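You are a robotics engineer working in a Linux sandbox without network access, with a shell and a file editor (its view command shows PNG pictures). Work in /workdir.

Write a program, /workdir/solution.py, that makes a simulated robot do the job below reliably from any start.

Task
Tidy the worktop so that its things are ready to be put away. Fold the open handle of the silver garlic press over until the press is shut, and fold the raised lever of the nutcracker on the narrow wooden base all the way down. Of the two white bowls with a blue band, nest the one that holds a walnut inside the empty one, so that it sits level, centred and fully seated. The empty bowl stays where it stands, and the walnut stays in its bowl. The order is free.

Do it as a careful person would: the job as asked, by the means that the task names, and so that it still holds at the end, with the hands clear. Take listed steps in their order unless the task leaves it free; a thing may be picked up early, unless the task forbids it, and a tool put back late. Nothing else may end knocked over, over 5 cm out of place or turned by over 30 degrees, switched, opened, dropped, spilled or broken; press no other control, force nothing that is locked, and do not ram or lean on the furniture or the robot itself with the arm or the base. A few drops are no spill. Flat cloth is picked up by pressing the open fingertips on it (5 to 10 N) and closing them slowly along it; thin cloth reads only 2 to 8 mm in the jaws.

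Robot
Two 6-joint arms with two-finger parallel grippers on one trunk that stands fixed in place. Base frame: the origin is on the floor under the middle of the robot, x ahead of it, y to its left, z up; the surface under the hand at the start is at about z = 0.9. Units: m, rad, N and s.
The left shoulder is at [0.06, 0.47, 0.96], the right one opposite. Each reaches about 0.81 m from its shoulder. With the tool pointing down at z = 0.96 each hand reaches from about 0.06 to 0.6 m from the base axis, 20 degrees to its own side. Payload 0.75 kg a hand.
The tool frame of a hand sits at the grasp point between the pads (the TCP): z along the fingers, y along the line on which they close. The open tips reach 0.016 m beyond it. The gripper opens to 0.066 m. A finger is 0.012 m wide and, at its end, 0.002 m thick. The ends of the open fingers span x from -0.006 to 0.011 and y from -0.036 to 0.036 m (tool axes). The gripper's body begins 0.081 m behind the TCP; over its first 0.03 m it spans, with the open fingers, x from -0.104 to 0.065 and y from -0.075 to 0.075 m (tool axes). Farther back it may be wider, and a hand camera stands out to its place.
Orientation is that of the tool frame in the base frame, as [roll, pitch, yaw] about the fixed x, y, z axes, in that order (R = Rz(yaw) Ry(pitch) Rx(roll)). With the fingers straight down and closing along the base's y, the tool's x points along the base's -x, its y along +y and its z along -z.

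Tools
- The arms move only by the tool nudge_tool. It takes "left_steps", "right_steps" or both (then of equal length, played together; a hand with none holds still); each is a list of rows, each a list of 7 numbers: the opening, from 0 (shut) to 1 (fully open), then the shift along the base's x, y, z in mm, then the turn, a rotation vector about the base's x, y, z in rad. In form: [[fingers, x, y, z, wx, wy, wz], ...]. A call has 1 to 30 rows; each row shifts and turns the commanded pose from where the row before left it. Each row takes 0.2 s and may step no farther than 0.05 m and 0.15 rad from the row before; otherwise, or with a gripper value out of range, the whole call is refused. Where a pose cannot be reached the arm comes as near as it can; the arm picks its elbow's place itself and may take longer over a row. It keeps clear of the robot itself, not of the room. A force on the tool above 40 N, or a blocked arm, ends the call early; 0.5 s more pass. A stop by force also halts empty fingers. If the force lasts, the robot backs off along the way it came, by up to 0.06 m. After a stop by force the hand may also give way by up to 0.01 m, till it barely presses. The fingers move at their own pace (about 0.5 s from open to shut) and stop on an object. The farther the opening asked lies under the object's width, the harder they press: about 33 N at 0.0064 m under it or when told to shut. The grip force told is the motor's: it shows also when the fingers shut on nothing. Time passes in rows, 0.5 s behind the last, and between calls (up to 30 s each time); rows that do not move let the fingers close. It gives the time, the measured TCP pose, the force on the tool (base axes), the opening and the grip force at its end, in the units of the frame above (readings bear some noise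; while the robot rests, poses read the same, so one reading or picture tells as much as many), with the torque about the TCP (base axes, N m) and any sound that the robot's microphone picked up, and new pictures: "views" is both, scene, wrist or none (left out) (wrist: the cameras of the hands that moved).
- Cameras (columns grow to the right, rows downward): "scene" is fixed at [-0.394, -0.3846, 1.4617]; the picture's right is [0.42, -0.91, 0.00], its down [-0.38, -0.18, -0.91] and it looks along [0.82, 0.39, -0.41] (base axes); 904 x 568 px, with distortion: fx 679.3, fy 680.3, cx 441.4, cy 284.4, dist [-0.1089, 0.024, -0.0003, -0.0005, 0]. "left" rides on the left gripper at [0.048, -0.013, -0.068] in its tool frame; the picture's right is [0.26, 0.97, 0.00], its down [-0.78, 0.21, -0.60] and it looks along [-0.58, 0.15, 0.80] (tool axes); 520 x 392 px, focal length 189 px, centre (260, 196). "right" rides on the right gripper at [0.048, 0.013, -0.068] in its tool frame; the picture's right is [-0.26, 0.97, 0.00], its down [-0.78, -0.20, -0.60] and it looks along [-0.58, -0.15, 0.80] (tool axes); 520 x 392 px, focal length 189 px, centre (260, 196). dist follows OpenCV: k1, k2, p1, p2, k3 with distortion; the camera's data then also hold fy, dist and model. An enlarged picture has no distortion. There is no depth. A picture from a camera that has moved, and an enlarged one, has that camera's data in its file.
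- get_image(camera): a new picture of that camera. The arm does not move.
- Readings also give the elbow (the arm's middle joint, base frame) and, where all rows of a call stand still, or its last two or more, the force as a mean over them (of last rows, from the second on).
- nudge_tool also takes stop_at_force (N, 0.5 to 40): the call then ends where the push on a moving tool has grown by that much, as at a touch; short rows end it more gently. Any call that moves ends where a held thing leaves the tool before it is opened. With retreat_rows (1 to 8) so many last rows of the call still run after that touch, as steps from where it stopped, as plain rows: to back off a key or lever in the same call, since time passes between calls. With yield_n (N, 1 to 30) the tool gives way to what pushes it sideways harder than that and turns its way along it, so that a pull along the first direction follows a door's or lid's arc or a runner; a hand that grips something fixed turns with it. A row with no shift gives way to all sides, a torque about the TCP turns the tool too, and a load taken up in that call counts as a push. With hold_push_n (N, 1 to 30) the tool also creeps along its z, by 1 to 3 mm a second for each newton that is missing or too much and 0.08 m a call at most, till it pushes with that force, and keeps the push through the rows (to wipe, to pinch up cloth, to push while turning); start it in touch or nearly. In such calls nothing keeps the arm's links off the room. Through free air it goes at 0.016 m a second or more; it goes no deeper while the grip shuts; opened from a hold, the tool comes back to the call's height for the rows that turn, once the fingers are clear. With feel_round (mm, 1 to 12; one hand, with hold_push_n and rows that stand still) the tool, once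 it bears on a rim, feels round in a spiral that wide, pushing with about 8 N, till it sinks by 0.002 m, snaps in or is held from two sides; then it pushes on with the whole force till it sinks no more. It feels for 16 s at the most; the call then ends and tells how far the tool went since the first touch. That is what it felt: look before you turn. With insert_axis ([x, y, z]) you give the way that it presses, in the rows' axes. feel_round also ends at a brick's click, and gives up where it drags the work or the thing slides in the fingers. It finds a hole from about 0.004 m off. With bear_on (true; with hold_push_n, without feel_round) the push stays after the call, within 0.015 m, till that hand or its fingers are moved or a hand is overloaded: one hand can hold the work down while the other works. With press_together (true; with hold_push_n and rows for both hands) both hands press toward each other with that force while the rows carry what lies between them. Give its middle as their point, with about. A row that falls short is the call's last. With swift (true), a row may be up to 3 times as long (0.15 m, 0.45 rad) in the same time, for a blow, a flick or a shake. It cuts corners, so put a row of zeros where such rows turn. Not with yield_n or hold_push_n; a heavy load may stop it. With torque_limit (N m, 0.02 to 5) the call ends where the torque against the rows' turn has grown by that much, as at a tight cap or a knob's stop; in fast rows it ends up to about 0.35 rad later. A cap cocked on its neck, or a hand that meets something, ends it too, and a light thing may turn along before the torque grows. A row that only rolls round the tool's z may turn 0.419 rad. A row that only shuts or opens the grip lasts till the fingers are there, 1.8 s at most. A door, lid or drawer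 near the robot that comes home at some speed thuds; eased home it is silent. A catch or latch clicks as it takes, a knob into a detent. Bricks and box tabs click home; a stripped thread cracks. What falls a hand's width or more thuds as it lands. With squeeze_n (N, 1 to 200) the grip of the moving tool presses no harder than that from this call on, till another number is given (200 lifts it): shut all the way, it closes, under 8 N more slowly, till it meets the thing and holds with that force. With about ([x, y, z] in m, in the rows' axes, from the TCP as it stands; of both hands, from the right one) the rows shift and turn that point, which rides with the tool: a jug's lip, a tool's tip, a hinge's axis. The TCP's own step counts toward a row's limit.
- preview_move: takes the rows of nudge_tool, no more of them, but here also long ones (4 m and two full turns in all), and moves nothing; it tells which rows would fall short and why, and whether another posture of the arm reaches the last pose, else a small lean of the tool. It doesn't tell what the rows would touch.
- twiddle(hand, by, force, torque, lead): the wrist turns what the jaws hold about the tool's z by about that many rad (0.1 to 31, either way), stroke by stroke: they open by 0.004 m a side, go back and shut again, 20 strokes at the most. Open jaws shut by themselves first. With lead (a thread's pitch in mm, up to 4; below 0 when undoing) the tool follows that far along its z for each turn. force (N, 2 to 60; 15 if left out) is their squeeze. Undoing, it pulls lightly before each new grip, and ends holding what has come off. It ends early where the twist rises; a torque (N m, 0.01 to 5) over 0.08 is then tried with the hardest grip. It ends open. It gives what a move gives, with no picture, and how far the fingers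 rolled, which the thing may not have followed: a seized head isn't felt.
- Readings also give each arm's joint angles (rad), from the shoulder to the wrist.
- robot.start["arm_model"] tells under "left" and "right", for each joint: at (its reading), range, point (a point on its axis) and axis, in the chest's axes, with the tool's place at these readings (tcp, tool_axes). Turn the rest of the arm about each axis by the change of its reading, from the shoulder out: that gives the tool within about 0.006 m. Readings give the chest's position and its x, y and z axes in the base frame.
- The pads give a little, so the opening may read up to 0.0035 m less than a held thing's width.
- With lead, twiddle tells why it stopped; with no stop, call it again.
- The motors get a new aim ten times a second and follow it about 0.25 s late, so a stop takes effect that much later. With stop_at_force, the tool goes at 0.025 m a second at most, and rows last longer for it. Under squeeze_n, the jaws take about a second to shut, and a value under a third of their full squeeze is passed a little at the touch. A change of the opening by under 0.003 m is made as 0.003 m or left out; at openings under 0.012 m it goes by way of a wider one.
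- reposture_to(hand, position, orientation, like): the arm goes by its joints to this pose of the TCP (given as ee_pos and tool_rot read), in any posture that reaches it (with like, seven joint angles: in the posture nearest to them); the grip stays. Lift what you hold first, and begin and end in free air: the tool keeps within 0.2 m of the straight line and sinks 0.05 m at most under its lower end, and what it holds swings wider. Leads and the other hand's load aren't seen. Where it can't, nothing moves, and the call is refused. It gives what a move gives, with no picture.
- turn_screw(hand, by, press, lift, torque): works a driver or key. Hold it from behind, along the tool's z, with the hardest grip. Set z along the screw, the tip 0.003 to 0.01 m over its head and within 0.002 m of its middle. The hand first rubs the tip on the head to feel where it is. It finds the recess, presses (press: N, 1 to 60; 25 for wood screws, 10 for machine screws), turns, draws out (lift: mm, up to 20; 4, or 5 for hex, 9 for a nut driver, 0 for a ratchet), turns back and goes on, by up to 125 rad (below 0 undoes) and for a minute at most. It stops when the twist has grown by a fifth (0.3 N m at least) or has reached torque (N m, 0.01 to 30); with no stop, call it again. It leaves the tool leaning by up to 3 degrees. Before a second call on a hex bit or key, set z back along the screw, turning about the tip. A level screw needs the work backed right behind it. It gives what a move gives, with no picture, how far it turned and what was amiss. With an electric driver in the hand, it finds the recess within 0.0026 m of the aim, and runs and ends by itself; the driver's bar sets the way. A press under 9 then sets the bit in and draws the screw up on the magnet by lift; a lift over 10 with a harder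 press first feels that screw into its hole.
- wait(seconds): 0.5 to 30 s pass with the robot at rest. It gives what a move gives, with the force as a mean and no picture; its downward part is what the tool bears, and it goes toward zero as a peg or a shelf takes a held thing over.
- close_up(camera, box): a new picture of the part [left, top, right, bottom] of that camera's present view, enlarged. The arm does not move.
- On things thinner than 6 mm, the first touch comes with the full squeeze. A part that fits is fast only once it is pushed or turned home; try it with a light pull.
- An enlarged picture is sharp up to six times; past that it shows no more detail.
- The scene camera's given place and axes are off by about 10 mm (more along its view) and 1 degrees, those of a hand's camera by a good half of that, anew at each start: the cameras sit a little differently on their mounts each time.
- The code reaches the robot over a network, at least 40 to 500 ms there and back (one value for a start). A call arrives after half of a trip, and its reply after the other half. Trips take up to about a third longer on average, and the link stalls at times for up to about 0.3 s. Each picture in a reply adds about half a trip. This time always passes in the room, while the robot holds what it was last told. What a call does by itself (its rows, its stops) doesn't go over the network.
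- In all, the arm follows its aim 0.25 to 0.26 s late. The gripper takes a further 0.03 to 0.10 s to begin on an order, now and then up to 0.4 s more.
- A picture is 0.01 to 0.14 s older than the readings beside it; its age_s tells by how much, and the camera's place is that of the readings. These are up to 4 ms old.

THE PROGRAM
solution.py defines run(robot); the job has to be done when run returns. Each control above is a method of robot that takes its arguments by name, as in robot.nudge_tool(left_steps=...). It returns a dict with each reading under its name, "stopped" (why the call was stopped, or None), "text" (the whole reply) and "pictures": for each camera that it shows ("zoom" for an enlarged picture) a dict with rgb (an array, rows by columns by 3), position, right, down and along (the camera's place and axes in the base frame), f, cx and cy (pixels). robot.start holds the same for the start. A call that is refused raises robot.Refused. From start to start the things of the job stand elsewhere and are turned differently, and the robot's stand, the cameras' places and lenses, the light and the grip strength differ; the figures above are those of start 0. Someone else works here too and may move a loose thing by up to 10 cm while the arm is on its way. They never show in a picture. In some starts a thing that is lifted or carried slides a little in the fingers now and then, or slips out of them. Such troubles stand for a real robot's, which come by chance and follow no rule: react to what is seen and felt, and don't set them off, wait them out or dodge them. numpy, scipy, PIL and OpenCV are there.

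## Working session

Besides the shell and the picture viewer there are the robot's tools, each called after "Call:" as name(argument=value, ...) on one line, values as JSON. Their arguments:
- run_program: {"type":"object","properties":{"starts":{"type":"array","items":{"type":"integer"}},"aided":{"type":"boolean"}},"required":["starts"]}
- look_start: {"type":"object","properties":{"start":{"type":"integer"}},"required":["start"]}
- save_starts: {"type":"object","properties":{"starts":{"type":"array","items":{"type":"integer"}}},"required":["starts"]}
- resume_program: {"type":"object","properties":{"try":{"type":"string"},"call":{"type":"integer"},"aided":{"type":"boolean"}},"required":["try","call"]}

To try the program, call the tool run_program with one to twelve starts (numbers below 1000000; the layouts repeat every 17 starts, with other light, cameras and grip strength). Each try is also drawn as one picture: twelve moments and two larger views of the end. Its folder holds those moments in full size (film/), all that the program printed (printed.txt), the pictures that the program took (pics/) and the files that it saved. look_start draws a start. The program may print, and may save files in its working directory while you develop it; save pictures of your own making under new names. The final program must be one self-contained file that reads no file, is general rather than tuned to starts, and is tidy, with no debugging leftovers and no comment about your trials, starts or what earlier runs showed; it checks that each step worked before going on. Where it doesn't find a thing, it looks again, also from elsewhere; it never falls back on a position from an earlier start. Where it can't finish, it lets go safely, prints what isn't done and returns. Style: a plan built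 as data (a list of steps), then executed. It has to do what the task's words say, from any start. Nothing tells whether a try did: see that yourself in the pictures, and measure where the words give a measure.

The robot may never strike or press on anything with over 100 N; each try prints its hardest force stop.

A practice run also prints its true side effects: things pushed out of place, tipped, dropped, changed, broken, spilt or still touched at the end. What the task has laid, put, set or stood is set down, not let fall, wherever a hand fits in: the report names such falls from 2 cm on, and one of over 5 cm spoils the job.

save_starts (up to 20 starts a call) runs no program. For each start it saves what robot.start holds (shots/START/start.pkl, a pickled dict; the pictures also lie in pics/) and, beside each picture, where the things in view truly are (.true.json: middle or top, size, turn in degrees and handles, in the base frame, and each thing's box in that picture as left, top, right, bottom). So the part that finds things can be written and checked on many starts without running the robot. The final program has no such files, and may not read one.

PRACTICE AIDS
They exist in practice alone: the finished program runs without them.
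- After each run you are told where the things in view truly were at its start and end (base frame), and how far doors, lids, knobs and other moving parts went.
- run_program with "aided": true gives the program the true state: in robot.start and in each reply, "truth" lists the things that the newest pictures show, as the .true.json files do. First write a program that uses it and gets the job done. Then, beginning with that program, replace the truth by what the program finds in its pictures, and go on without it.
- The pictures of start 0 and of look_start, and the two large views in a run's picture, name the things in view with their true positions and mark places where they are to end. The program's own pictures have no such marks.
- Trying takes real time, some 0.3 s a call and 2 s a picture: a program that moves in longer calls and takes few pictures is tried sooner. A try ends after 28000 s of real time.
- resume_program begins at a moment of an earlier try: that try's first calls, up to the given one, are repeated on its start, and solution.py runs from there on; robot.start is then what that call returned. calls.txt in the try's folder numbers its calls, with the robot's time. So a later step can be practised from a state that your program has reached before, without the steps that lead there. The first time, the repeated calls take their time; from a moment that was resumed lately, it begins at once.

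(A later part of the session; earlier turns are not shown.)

View /workdir/m0.png

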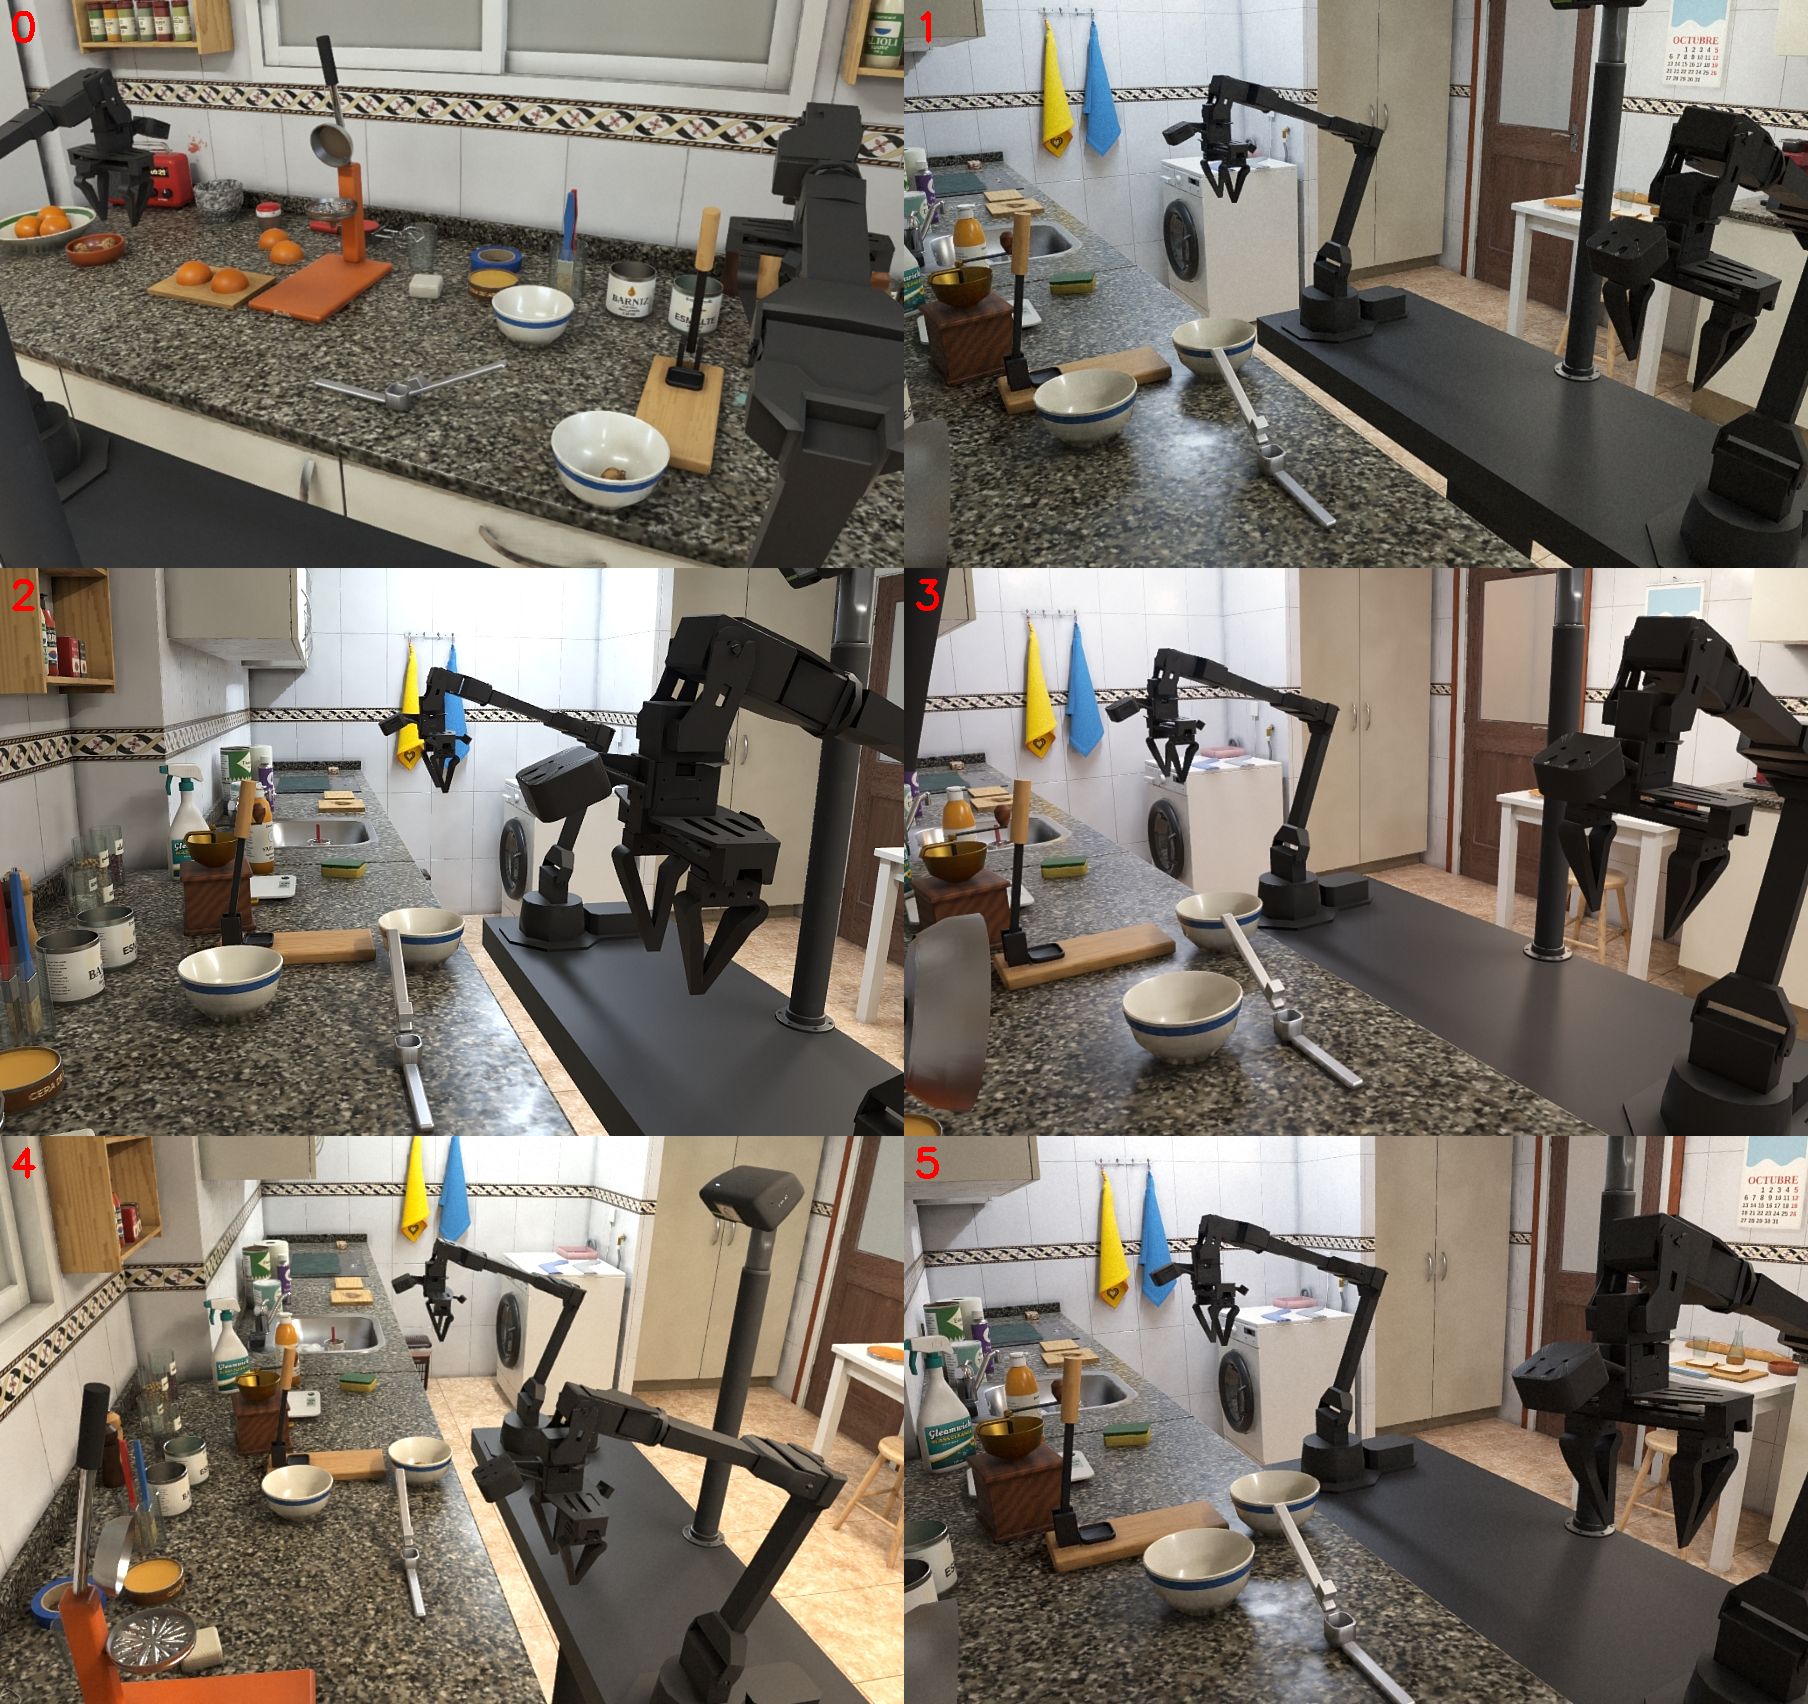

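View /workdir/m1.png

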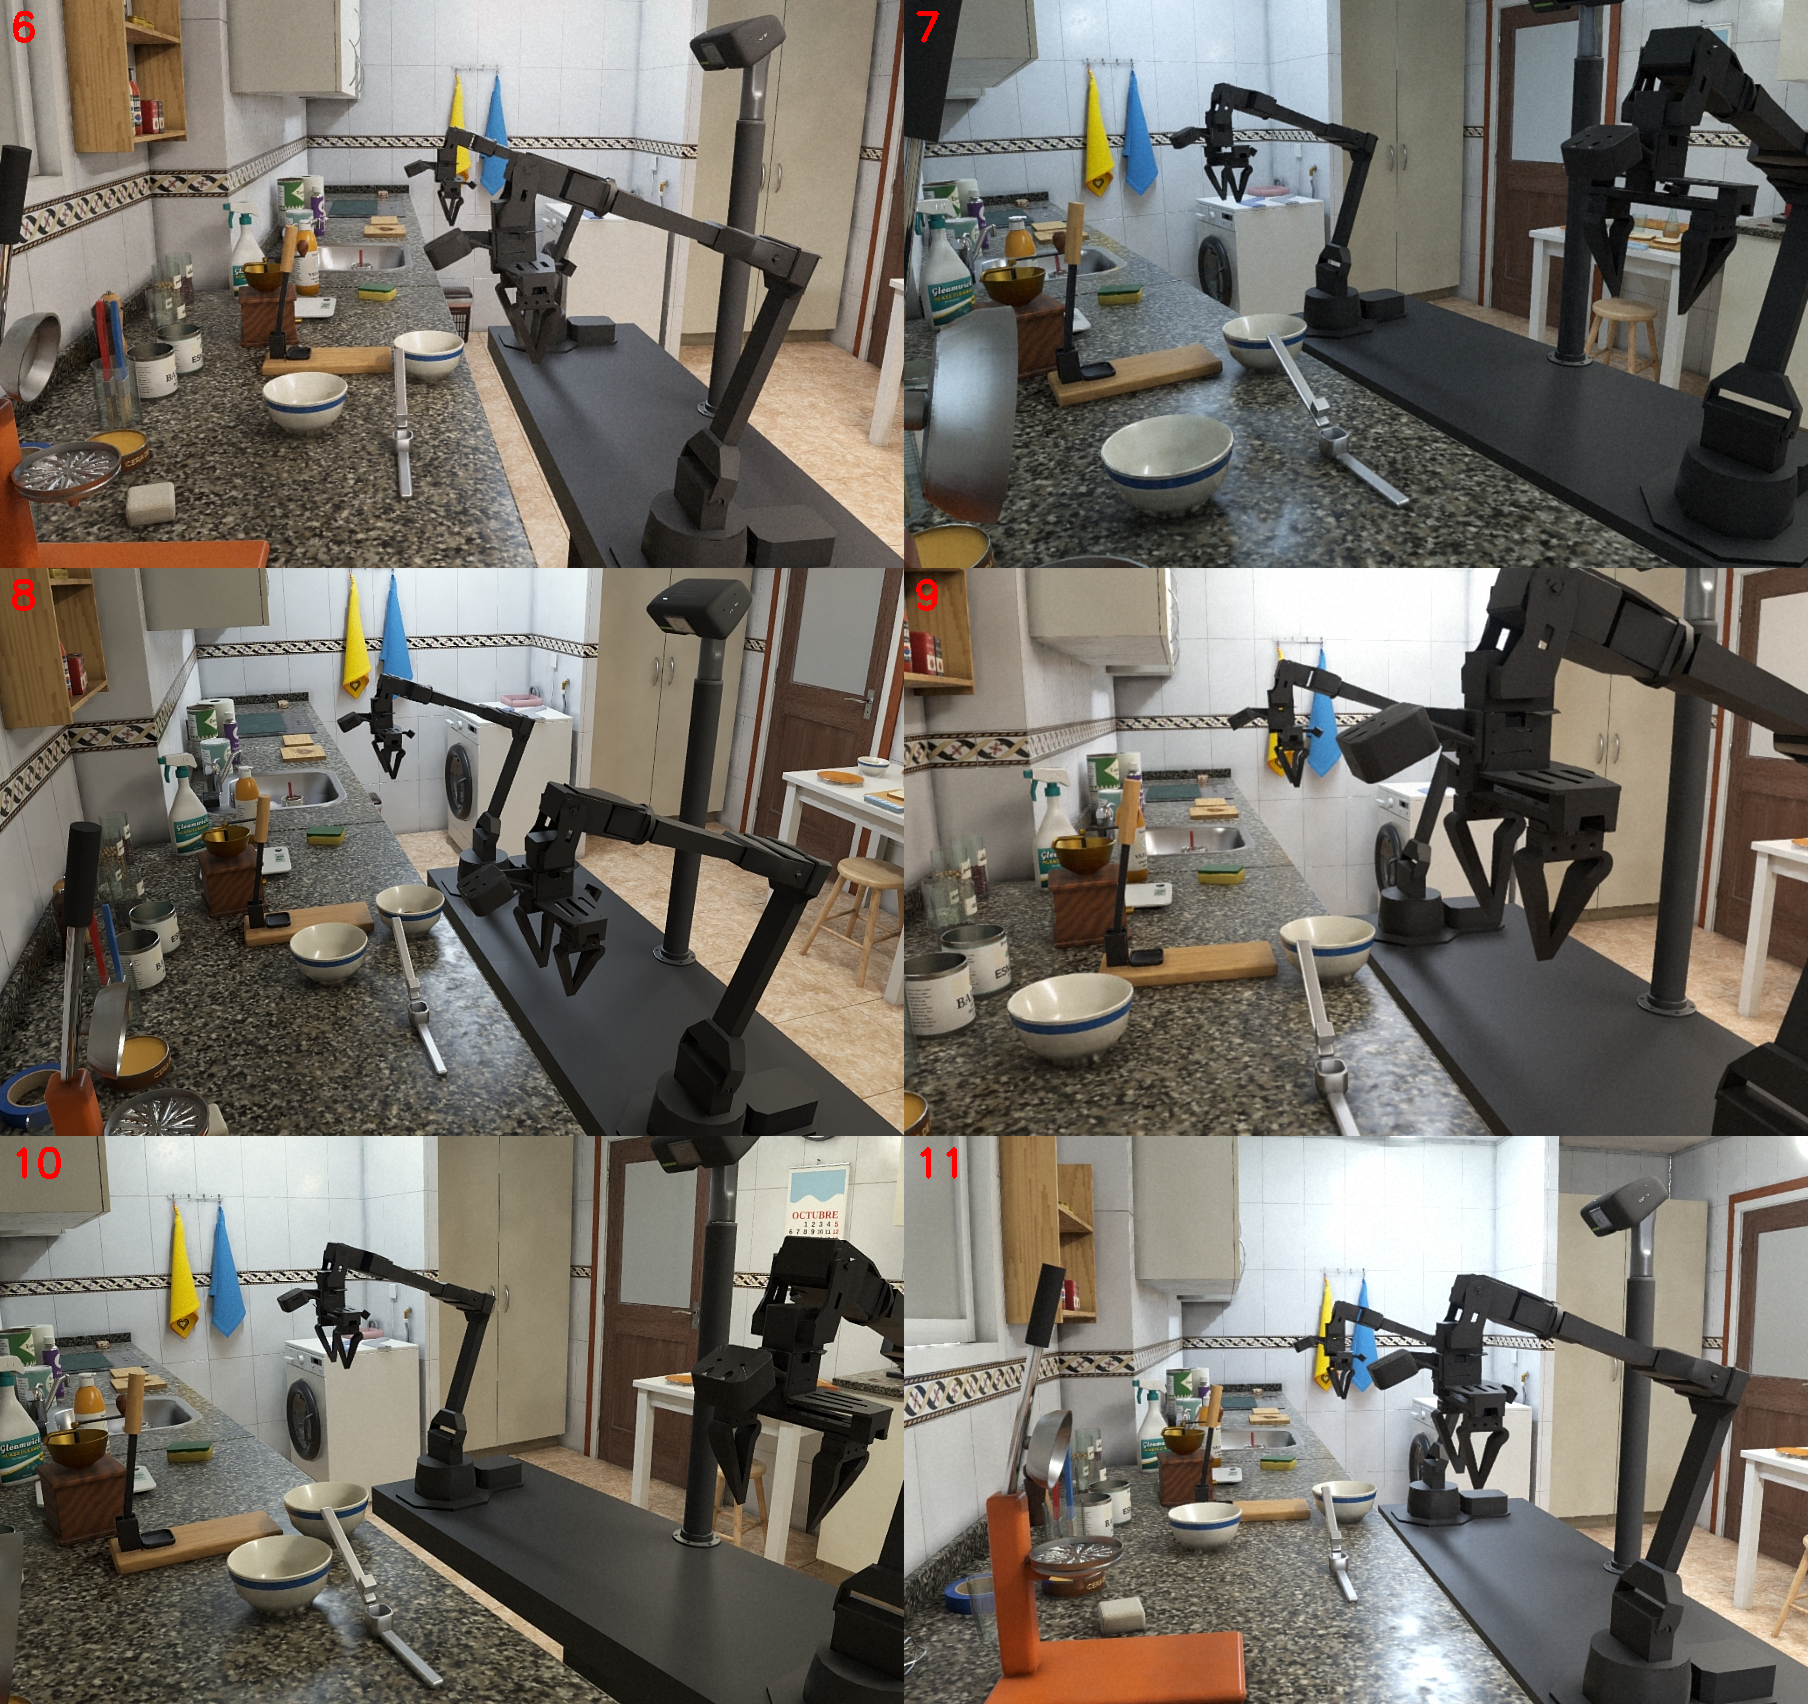

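View /workdir/m2.png

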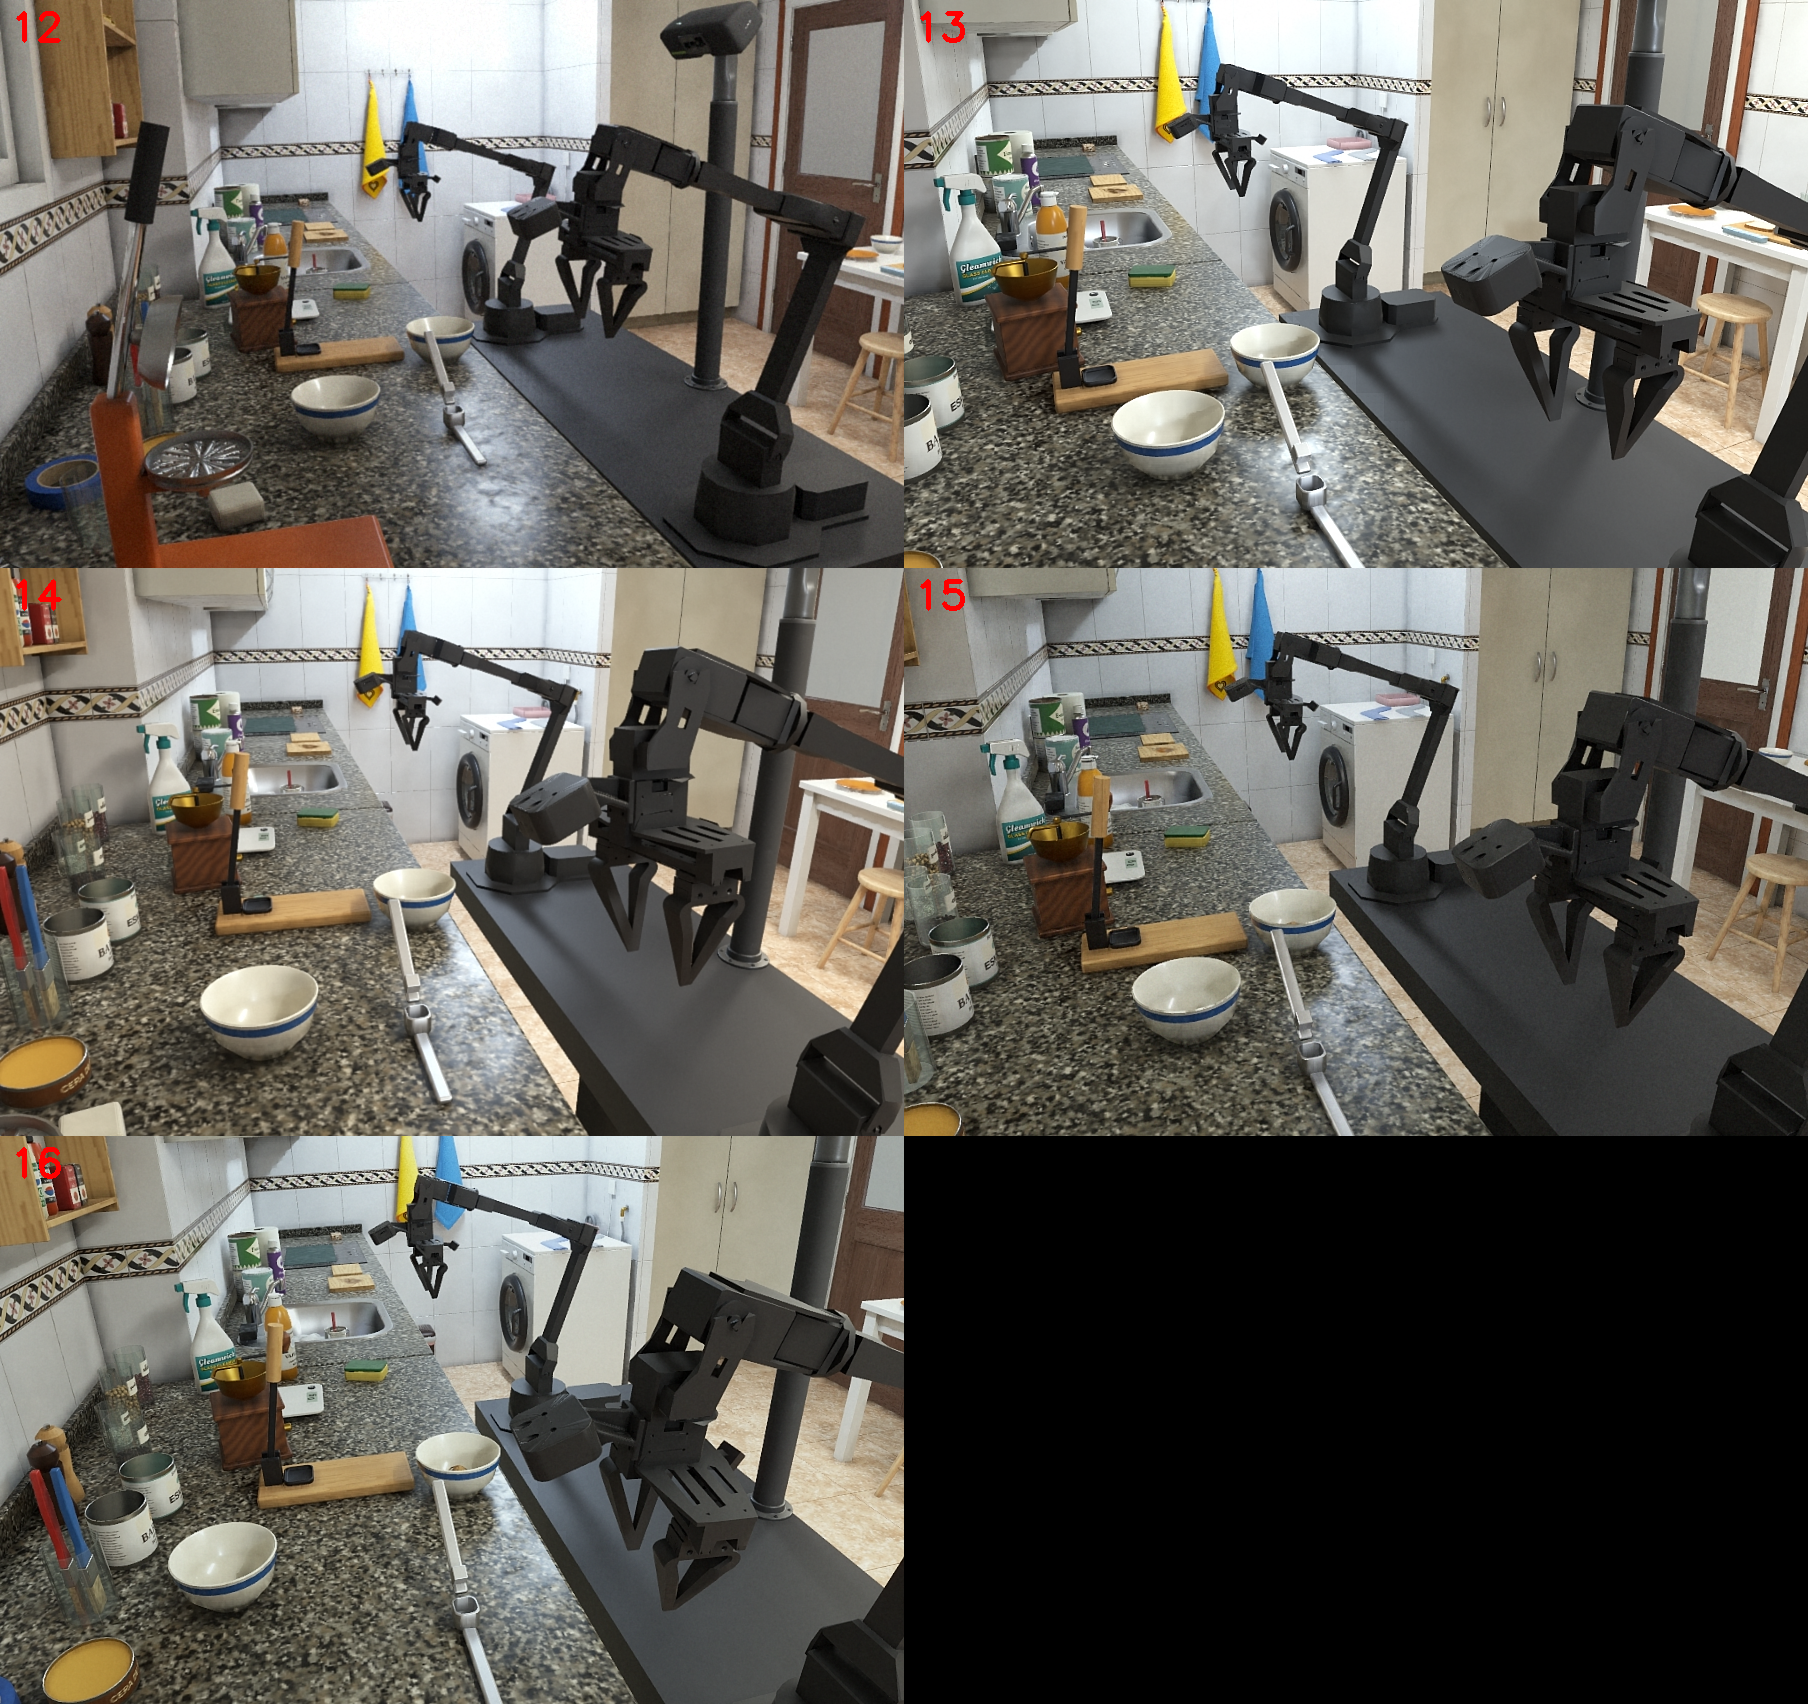

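```bash
mkdir -p /workdir/dev && cd /workdir && cat > solution.py <<'E'
import numpy as np, pickle, os, sys
from scipy.spatial.transform import Rotation as Rot
def run(robot):
    print(os.getcwd(), os.listdir('.'), os.path.exists('/workdir/dev'), sys.version)
    print(robot.start.keys())
    T=robot.start['truth']; print(T)
    log=[]
    def show(r,tag):
        print(tag,{k:v for k,v in r.items() if k not in('pictures','text','truth')})
        for c,p in r.get('pictures',{}).items(): print('  pic',c,{a:(b if a!='rgb' else b.shape) for a,b in p.items()})
        log.append((tag,r))
    r=robot.close_up(camera='scene',box=[300,330,520,430]); show(r,'cu'); print(r['text']); print(r.get('truth'))
    r=robot.close_up(camera='scene',box=[540,400,690,520]); show(r,'cu')
    r=robot.close_up(camera='scene',box=[600,190,780,490]); show(r,'cu')
    r=robot.nudge_tool(right_steps=[[1,-10,30,-10,0,0,0]]*5,left_steps=[[1,0,-50,-5,0,0,-0.1]]*5,views='both'); show(r,'mv'); print(r['text'])
    r=robot.nudge_tool(left_steps=[[1,0,-10,-10,0,0,-0.15]]*5,views='wrist'); show(r,'mv')
    r=robot.close_up(camera='left',box=[130,0,390,196]); show(r,'cu')
    r=robot.close_up(camera='right',box=[130,0,390,196]); show(r,'cu')
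    r=robot.close_up(camera='right',box=[0,0,520,392]); show(r,'cu')
    r=robot.preview_move(right_steps=[[1,500,100,0,0,0,0]]); print(r)
    pickle.dump(log,open('log.pkl','wb'))
E
```

```text
(no output)
```

Call:
run_program(starts=[0], aided=true)

```text
start 0: the program crashed; ended at 2 s after 4 calls; force stops 0; side effects: nutcracker lever was not taken as far as it goes; picture: runs/002_start0/film.png
truly, at the start (base frame, m): garlic press handle middle [0.351, -0.066, 0.966], turned to 150.0 degrees (shut 0.0, open 150.0); nutcracker lever middle [0.569, -0.37, 1.105], turned to -79.9 degrees (shut -80.0, open 7.0); bowl middle [0.287, -0.305, 0.935], turned -90.0 degrees; walnut middle [0.286, -0.316, 0.918], turned -91.0 degrees; lever nutcracker middle [0.491, -0.37, 0.936], turned -90.0 degrees; coffee mill crank middle [0.61, -0.602, 1.103], turned to 0.0 degrees (shut 0.0, open 360.0); orange half middle [0.576, 0.522, 0.931], turned -50.0 degrees; small beech board middle [0.576, 0.57, 0.906], turned -87.0 degrees; orange half middle [0.576, 0.618, 0.931], turned -90.0 degrees; coffee mill middle [0.68, -0.59, 0.99], turned -80.0 degrees
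truly, at the end (base frame, m): garlic press handle middle [0.351, -0.066, 0.966], turned to 150.0 degrees (shut 0.0, open 150.0); nutcracker lever middle [0.569, -0.37, 1.105], turned to -79.9 degrees (shut -80.0, open 7.0); bowl middle [0.287, -0.305, 0.935], turned -90.0 degrees; walnut middle [0.286, -0.316, 0.918], turned -91.0 degrees; lever nutcracker middle [0.491, -0.37, 0.936], turned -90.0 degrees; coffee mill crank middle [0.61, -0.602, 1.103], turned to 0.0 degrees (shut 0.0, open 360.0); orange half middle [0.576, 0.522, 0.931], turned -50.0 degrees; small beech board middle [0.576, 0.57, 0.906], turned -87.0 degrees; orange half middle [0.576, 0.618, 0.931], turned -90.0 degrees; coffee mill middle [0.68, -0.59, 0.99], turned -80.0 degrees
truly, parts that move: garlic press handle turns from 0 (shut) to 150 (open) degrees: 150 at the start, 150 to 150 on the way, 150 at the end; nutcracker lever turns from -80 (shut) to 7 (open) degrees: -79.9 at the start, -79.9 to -79.9 on the way, -79.9 at the end; coffee mill crank turns from 0 (shut) to 360 (open) degrees: 0 at the start, 0 to 0 on the way, 0 at the end
, 'yaw': -90.0, 'tilt': 0, 'foot_top_z': [0.9, 0.971]}, {'name': 'walnut', 'centre': [0.286, -0.316, 0.918], 'size': [0.033, 0.038, 0.033], 'yaw': -91.0, 'tilt': 43, 'foot_top_z': [0.894, 0.942]}, {'name': 'lever nutcracker', 'centre': [0.491, -0.37, 0.936], 'size': [0.11, 0.26, 0.072], 'yaw': -90.0, 'tilt': 0, 'foot_top_z': [0.9, 0.972]}, {'name': 'coffee mill crank', 'centre': [0.61, -0.602, 1.103], 'handles': [[0.596, -0.605, 1.11]], 'moves': 'turns', 'axis': [0.0, 0.0, -1.0], 'pivot': [0.68, -0.59, 1.085], 'now': 0.0, 'shut_open': [0.0, 360.0]}, {'name': 'orange half', 'centre': [0.576, 0.522, 0.931], 'size': [0.078, 0.078, 0.038], 'yaw': -50.0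, 'tilt': 0, 'foot_top_z': [0.912, 0.95]}, {'name': 'small beech board', 'centre': [0.576, 0.57, 0.906], 'size': [0.22, 0.15, 0.012], 'yaw': -87.0, 'tilt': 0, 'foot_top_z': [0.9, 0.912]}, {'name': 'orange half', 'centre': [0.576, 0.618, 0.931], 'size': [0.078, 0.078, 0.038], 'yaw': -90.0, 'tilt': 0, 'foot_top_z': [0.912, 0.95]}, {'name': 'coffee mill', 'centre': [0.68, -0.59, 0.99], 'size': [0.13, 0.13, 0.18], 'yaw': -80.0, 'tilt': 0, 'foot_top_z': [0.9, 1.08]}]
cu {'stopped': None, '4.53 times; it has an f, cx and cy of its own': ''}
  pic zoom {'position': array([-0.394 , -0.3846,  1.4617]), 'right': array([ 0.4249, -0.9053,  0.    ]), 'down': array([-0.3751, -0.176 , -0.9101]), 'along': array([ 0.8239,  0.3867, -0.4143]), 'f': 3076.6, 'cx': -352.2, 'cy': -526.2, 'age_s': 0.031, 'rgb': (571, 904, 3)}
cu {'stopped': None, '1.84 times; it has an f, cx and cy of its own': ''}
  pic zoom {'position': array([-0.394 , -0.3846,  1.4617]), 'right': array([ 0.4249, -0.9053,  0.    ]), 'down': array([-0.3751, -0.176 , -0.9101]), 'along': array([ 0.8239,  0.3867, -0.4143]), 'f': 1248.4, 'cx': -15.1, 'cy': 178.3, 'age_s': 0.043, 'rgb': (571, 904, 3)}
Traceback (most recent call last):
  File "solution.py", line 15, in run
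    r=robot.nudge_tool(right_steps=[[1,-10,30,-10,0,0,0]]*5,left_steps=[[1,0,-50,-5,0,0,-0.1]]*5,views='both'); show(r,'mv'); print(r['text'])
Refused: row 1 steps farther than a row can; nothing moved
```

```bash
cd /workdir; ls -R runs | head -50; head -c 1500 runs/002_start0/printed.txt; echo; cat runs/002_start0/calls.txt; python3 - <<'E'
import cv2,numpy as np,glob
f=sorted(glob.glob('runs/002_start0/pics/*zoom*.png')); print(f)
ims=[cv2.imread(x) for x in f]
cv2.imwrite('m.png',np.vstack([ims[0],ims[1]]))
E
```

```text
runs:
002_start0

runs/002_start0:
calls.txt
film
film.png
pics
printed.txt
solution.py

runs/002_start0/film:
00_0s.png
01_0s.png
02_0s.png
03_2s.png
04_2s.png
05_2s.png
06_2s.png
07_2s.png
08_2s.png
09_2s.png
10_2s.png
11_2s.png

runs/002_start0/pics:
000_left.json
000_left.png
000_right.json
000_right.png
000_scene.json
000_scene.png
001_zoom.json
001_zoom.png
002_zoom.json
002_zoom.png
003_zoom.json
003_zoom.png
/workdir/runs/002_start0 ['.link', 'solution.py', 'printed.txt', 'pics'] True 3.13.15 (main, Aug  5 2026, 12:25:43) [GCC 15.3.0]
dict_keys(['stopped', 'text', 'time_s', 'left_ee_pos', 'left_tool_rot', 'left_contact_force', 'left_wrist_torque', 'left_grip_width', 'left_grip_force', 'left_joint angles', 'left_elbow', 'right_ee_pos', 'right_tool_rot', 'right_contact_force', 'right_wrist_torque', 'right_grip_width', 'right_grip_force', 'right_joint angles', 'right_elbow', 'chest position', 'chest axes', 'truth', 'pictures', 'arm_model'])
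[{'name': 'garlic press handle', 'centre': [0.351, -0.066, 0.966], 'handles': [[0.351, -0.123, 0.996]], 'moves': 'turns', 'axis': [1.0, 0.0, 0.0], 'pivot': [0.351, -0.005, 0.931], 'now': 150.0, 'shut_open': [0.0, 150.0]}, {'name': 'nutcracker lever', 'centre': [0.569, -0.37, 1.105], 'handles': [[0.56, -0.37, 1.157]], 'moves': 'turns', 'axis': [0.0, -1.0, 0.0], 'pivot': [0.594, -0.37, 0.962], 'now': -79.9, 'shut_open': [-80.0, 7.0]}, {'name': 'bowl', 'centre': [0.287, -0.305, 0.935], 'size': [0.14, 0.14, 0.071], 'yaw': -90.0, 'tilt': 0, 'foot_top_z': [0.9, 0.971]}, {'name': 'walnut', 'centre': [0.286, -0.316, 0.918], 'size': [0.033, 0.038, 0.033], 'yaw': -91.0, 'tilt': 43, 'foot_top_z': [0.894, 0.942]}, {'name': 'lever nutcracker', 'centre': [0.491, -0.37, 0.936], 'size': [0.11, 0.26, 0.072], 'yaw': -90.0, 'tilt': 0, 'foot_top_z': [0.9, 0.972]}, {'name': 'coffee mill crank', 'centre': [0.61, -0.602, 1.103], 'handles': [[0.596, -0.605, 1.11]], 'mov
1 0.2 s close_up
2 0.7 s close_up
3 1.2 s close_up
['runs/002_start0/pics/001_zoom.png', 'runs/002_start0/pics/002_zoom.png', 'runs/002_start0/pics/003_zoom.png']
```

View /workdir/m.png

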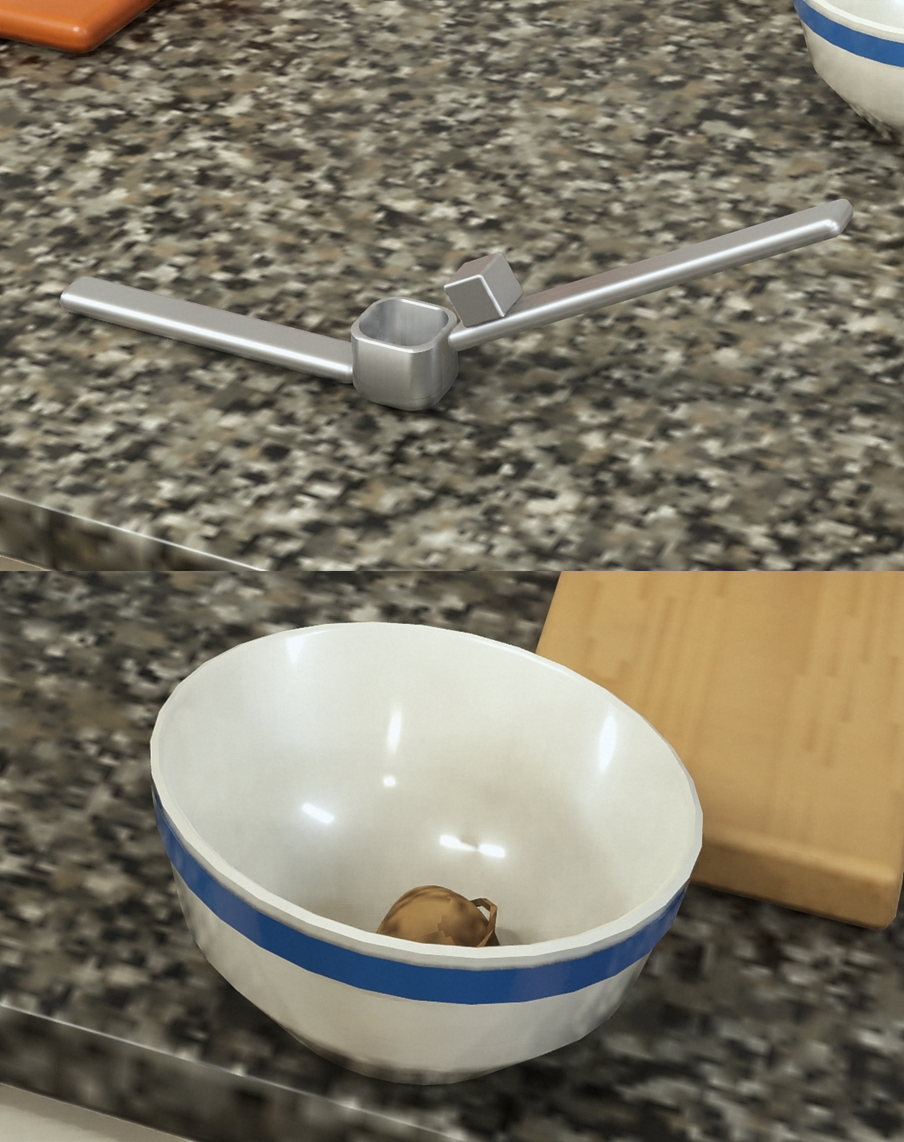

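```bash
cd /workdir && cat > dev/lib.py <<'E'
import numpy as np, pickle, cv2, json
from scipy.spatial.transform import Rotation as Rot
np.set_printoptions(precision=4,suppress=True,linewidth=160)
def rpy(v): return Rot.from_euler('xyz',v).as_matrix()
def rv(v): return Rot.from_rotvec(v).as_matrix()
def logR(R): return Rot.from_matrix(R).as_rotvec()
def unit(v): v=np.asarray(v,float); return v/np.linalg.norm(v)
def frame(z,y):
    z=unit(z); y=np.asarray(y,float); y=unit(y-z*(y@z)); return np.column_stack([np.cross(y,z),y,z])
DOWN=np.diag([-1.,1,-1])
def camR(p): return np.column_stack([p['right'],p['down'],p['along']]).astype(float)
def project(p,X):
    c=(np.asarray(X,float)-p['position'])@camR(p); x=c[...,0]/c[...,2]; y=c[...,1]/c[...,2]
    if 'dist' in p:
        k1,k2,p1,p2,k3=p['dist']; r=x*x+y*y; g=1+k1*r+k2*r*r+k3*r**3
        x,y=x*g+2*p1*x*y+p2*(r+2*x*x), y*g+p1*(r+2*y*y)+2*p2*x*y
    return np.stack([p['cx']+p['f']*x,p['cy']+p.get('fy',p['f'])*y],-1)
def ray(p,uv):
    uv=np.asarray(uv,float).reshape(-1,1,2)
    K=np.array([[p['f'],0,p['cx']],[0,p.get('fy',p['f']),p['cy']],[0,0,1]])
    n=cv2.undistortPoints(uv,K,np.array(p.get('dist',[0,0,0,0,0]),float)).reshape(-1,2)
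    return np.c_[n,np.ones(len(n))]@camR(p).T
def onplane(p,uv,z):
    d=ray(p,uv); return p['position']+d*((z-p['position'][2])/d[:,2:3])
def loadpic(path):
    p=json.load(open(path.replace('.png','.json')))
    p={k:(np.array(v) if isinstance(v,list) else v) for k,v in p.items()}
    p['rgb']=cv2.imread(path)[:,:,::-1].copy(); return p
class Bot:
    def __init__(s,robot):
        s.r=robot; s.last=robot.start; s.log=[]; s.grip={'left':1,'right':1}
    def pose(s,h): return np.array(s.last[h+'_ee_pos']),rpy(s.last[h+'_tool_rot'])
    def take(s,r,tag):
        if 'time_s' in r: s.last=r
        s.log.append((tag,{k:v for k,v in r.items() if k!='pictures'}))
        return r
    def say(s,h,tag=''):
        r=s.last
        print(f"{tag} t={r['time_s']} {h} p={r[h+'_ee_pos']} rot={r[h+'_tool_rot']} F={r[h+'_contact_force']} T={r[h+'_wrist_torque']} w={r[h+'_grip_width']} gf={r[h+'_grip_force']} q={r[h+'_joint angles']} stop={r['stopped']}", {k:v for k,v in r.items() if 'sound' in k or 'heard' in k})
    def rows(s,h,way,g=None,step=0.04,turn=0.12):
        p,R=s.pose(h); out=[]
        if g is not None: s.grip[h]=g
        for P,Q in way:
            Q=R if Q is None else Q
            d=np.asarray(P)-p; w=logR(Q@R.T)
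            n=int(max(1,np.ceil(np.linalg.norm(d)/step),np.ceil(np.linalg.norm(w)/turn)))
            out+=[[s.grip[h],*(d/n*1000).tolist(),*(w/n).tolist()]]*n
            p,R=np.asarray(P),Q
        return out
    def path(s,h,way,g=None,step=0.04,turn=0.12,tag='',views=None,**kw):
        rows=s.rows(h,way,g,step,turn)
        for i in range(0,len(rows),30):
            k=dict(kw)
            if views and i+30>=len(rows): k['views']=views
            r=s.take(s.r.nudge_tool(**{h+'_steps':rows[i:i+30]},**k),tag)
            if r['stopped']: break
        s.say(h,tag); return r
    def go(s,h,P,Q=None,**kw): return s.path(h,[(P,Q)],**kw)
    def fingers(s,h,g,**kw):
        s.grip[h]=g; r=s.take(s.r.nudge_tool(**{h+'_steps':[[g,0,0,0,0,0,0]]},**kw),'grip'); s.say(h,'grip'); return r
    def zoom(s,cam,box): return s.r.close_up(camera=cam,box=[int(b) for b in box])['pictures']['zoom']
    def zoom_at(s,cam,pic,X,pad=10):
        uv=project(pic,X); h,w=pic['rgb'].shape[:2]
        lo=np.maximum(uv.min(0)-pad,0); hi=np.minimum(uv.max(0)+pad,[w,h])
        return s.zoom(cam,[*lo,*hi])
    def thing(s,name):
        return [t for t in s.last.get('truth',s.r.start.get('truth')) if t['name']==name]
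E
cat > solution.py <<'E'
import sys; sys.path.insert(0,'/workdir/dev')
from lib import *
def run(robot):
    b=Bot(robot)
    T={t['name']:t for t in robot.start['truth'][::-1]}
    G=np.array(T['garlic press handle']['pivot']); N=np.array(T['nutcracker lever']['pivot']); B=N+[-0.306,0.065,0]
    r=b.go('right',[B[0],B[1],1.12],DOWN,views='wrist'); print(r['text']); print([B[0],B[1],1.12])
    for i in range(2): b.take(robot.nudge_tool(right_steps=[[1,0,0,0,0,0,0]]),'z'); b.say('right','zero')
    b.go('right',[B[0],B[1],1.12],DOWN)
    b.go('right',[B[0],B[1],1.12],DOWN)
    b.zoom('right',[0,0,520,392])
    b.go('right',[B[0]+0.03,N[1],1.15],rv([0,-0.3,0])@DOWN,views='wrist')
    b.zoom('right',[0,0,520,392])
    b.go('left',[G[0]-0.02,G[1],1.12],DOWN,views='both')
    b.zoom('left',[0,0,520,392])
    b.go('left',[G[0],G[1]+0.03,1.08],rv([0,0,-1.57])@DOWN,views='both')
    b.zoom('left',[0,0,520,392])
    b.fingers('left',0,views='wrist')
    r=robot.preview_move(right_steps=[[1,500,100,0,0,0,0]]); print(r)
    r=robot.get_image(camera='left'); print({k:v for k,v in r.items() if k not in('pictures','truth')})
    r=robot.wait(seconds=0.5); print(r['text'])
E
```

```text
(no output)
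```

Call:
run_program(starts=[2], aided=true)

```text
start 2: the program ran to its end; ended at 21 s after 16 calls; force stops 0; side effects: nutcracker lever was not taken as far as it goes; picture: runs/003_start2/film.png
truly, at the start (base frame, m): garlic press handle middle [0.44, 0.047, 0.966], turned to 150.0 degrees (shut 0.0, open 150.0); nutcracker lever middle [0.658, -0.257, 1.105], turned to -79.9 degrees (shut -80.0, open 7.0); bowl middle [0.377, -0.192, 0.935], turned -90.0 degrees; coffee mill crank middle [0.66, -0.452, 1.103], turned to 0.0 degrees (shut 0.0, open 360.0); walnut middle [0.376, -0.203, 0.918], turned -91.0 degrees; garlic press middle [0.44, 0.192, 0.914], turned -90.0 degrees; sponge middle [0.48, -0.78, 0.916]; lever nutcracker middle [0.58, -0.257, 0.936], turned -90.0 degrees
truly, at the end (base frame, m): garlic press handle middle [0.44, 0.047, 0.966], turned to 150.0 degrees (shut 0.0, open 150.0); nutcracker lever middle [0.658, -0.257, 1.105], turned to -79.9 degrees (shut -80.0, open 7.0); bowl middle [0.377, -0.192, 0.935], turned -90.0 degrees; garlic press middle [0.44, 0.192, 0.914], turned -90.0 degrees; walnut middle [0.376, -0.203, 0.918], turned -91.0 degrees; lever nutcracker middle [0.58, -0.257, 0.936], turned -90.0 degrees; coffee mill crank middle [0.66, -0.452, 1.103], turned to 0.0 degrees (shut 0.0, open 360.0); bowl middle [0.66, -0.044, 0.935], turned 71.0 degrees; coffee mill middle [0.73, -0.44, 0.99], turned -80.0 degrees; waxing pad middle [0.78, 0.3, 0.915]; coffee mill drawer middle [0.72, -0.442, 0.929], slid to 0.0 (shut 0.0, open 0.075)
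truly, parts that move: garlic press handle turns from 0 (shut) to 150 (open) degrees: 150 at the start, 150 to 150 on the way, 150 at the end; nutcracker lever turns from -80 (shut) to 7 (open) degrees: -79.9 at the start, -79.9 to -79.9 on the way, -79.9 at the end; coffee mill crank turns from 0 (shut) to 360 (open) degrees: 0 at the start, 0 to 0 on the way, 0 at the end; top linen drawer slides from 0 (shut) to 400 (open) mm: 0 at the start, 0 to 0 on the way, 0 at the end; coffee mill drawer slides from 0 (shut) to 75 (open) mm: 0 at the start, 0 to 0 on the way, 0 at the end
en': [0.0, 150.0]}, {'name': 'nutcracker lever', 'centre': [0.658, -0.257, 1.105], 'handles': [[0.649, -0.257, 1.157]], 'moves': 'turns', 'axis': [0.0, -1.0, 0.0], 'pivot': [0.683, -0.257, 0.962], 'now': -79.9, 'shut_open': [-80.0, 7.0]}, {'name': 'bowl', 'centre': [0.377, -0.192, 0.935], 'size': [0.14, 0.14, 0.071], 'yaw': -90.0, 'tilt': 0, 'foot_top_z': [0.9, 0.971]}, {'name': 'garlic press', 'centre': [0.44, 0.192, 0.914], 'size': [0.162, 0.032, 0.028], 'yaw': -90.0, 'tilt': 0, 'foot_top_z': [0.9, 0.928]}, {'name': 'walnut', 'centre': [0.376, -0.203, 0.918], 'size': [0.033, 0.038, 0.033], 'yaw': -91.0, 'tilt': 43, 'foot_top_z': [0.894, 0.942]}, {'name': 'lever nutcracker', 'centre': [0.58, -0.257, 0.936], 'size': [0.11, 0.26, 0.072], 'yaw': -90.0, 'tilt': 0, 'foot_top_z': [0.9, 0.972]}, {'name': 'coffee mill crank', 'centre': [0.66, -0.452, 1.103], 'handles': [[0.646, -0.455, 1.11]], 'moves': 'turns', 'axis': [0.0, 0.0, -1.0], 'pivot': [0.73, -0.44, 1.085], 'now': 0.0, 'shut_open': [0.0, 360.0]}, {'name': 'bowl', 'centre': [0.66, -0.044, 0.935], 'size': [0.14, 0.14, 0.071], 'yaw': 71.0, 'tilt': 0, 'foot_top_z': [0.9, 0.971]}, {'name': 'coffee mill', 'centre': [0.73, -0.44, 0.99], 'size': [0.13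, 0.13, 0.18], 'yaw': -80.0, 'tilt': 0, 'foot_top_z': [0.9, 1.08]}, {'name': 'waxing pad', 'centre': [0.78, 0.3, 0.915], 'corners': [[0.814, 0.28, 0.911], [0.8, 0.334, 0.919], [0.746, 0.32, 0.919], [0.761, 0.266, 0.92]], 'top_z': 0.93}, {'name': 'coffee mill drawer', 'centre': [0.72, -0.442, 0.929], 'handles': [[0.661, -0.452, 0.936]], 'moves': 'slides', 'axis': [-0.98, -0.17, 0.0], 'now': 0.0, 'shut_open': [0.0, 0.075]}], 'pictures': {}}
{'stopped': None, 'text': 'taken', 'taken': ''}
time_s: 20.8
left_ee_pos: [0.4395, 0.1377, 1.0765]
left_tool_rot: [-3.113, -0.005, 1.573]
left_contact_force: [8.4, -7.7, 8.4]
left_mean force: [9.95, -8.44, 9.18]
left_wrist_torque: [0.17, 0.3, -0.04]
left_grip_width: 0.0
left_grip_force: 24.4
left_joint angles: [0.714, 0.674, 0.0, 0.489, 0.016, 2.004, -0.85]
left_elbow: [0.2371, 0.317, 1.1567]
right_ee_pos: [0.4104, -0.2538, 1.142]
right_tool_rot: [-3.137, 0.281, -3.138]
right_contact_force: [7.6, 5.9, 4.4]
right_mean force: [8.4, 6.87, 4.5]
right_wrist_torque: [-0.03, 0.17, 0.02]
right_grip_width: 0.066
right_grip_force: 0.0
right_joint angles: [0.634, 0.058, 0.0, 1.25, -0.168, 1.607, 0.606]
right_elbow: [0.1221, -0.4249, 1.256]
chest position: [0.0, -0.0001, 0.9601]
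chest axes: [[1.0, 0.0, 0.0], [0.0, 1.0, 0.0], [0.0, 0.0, 1.0]]
```

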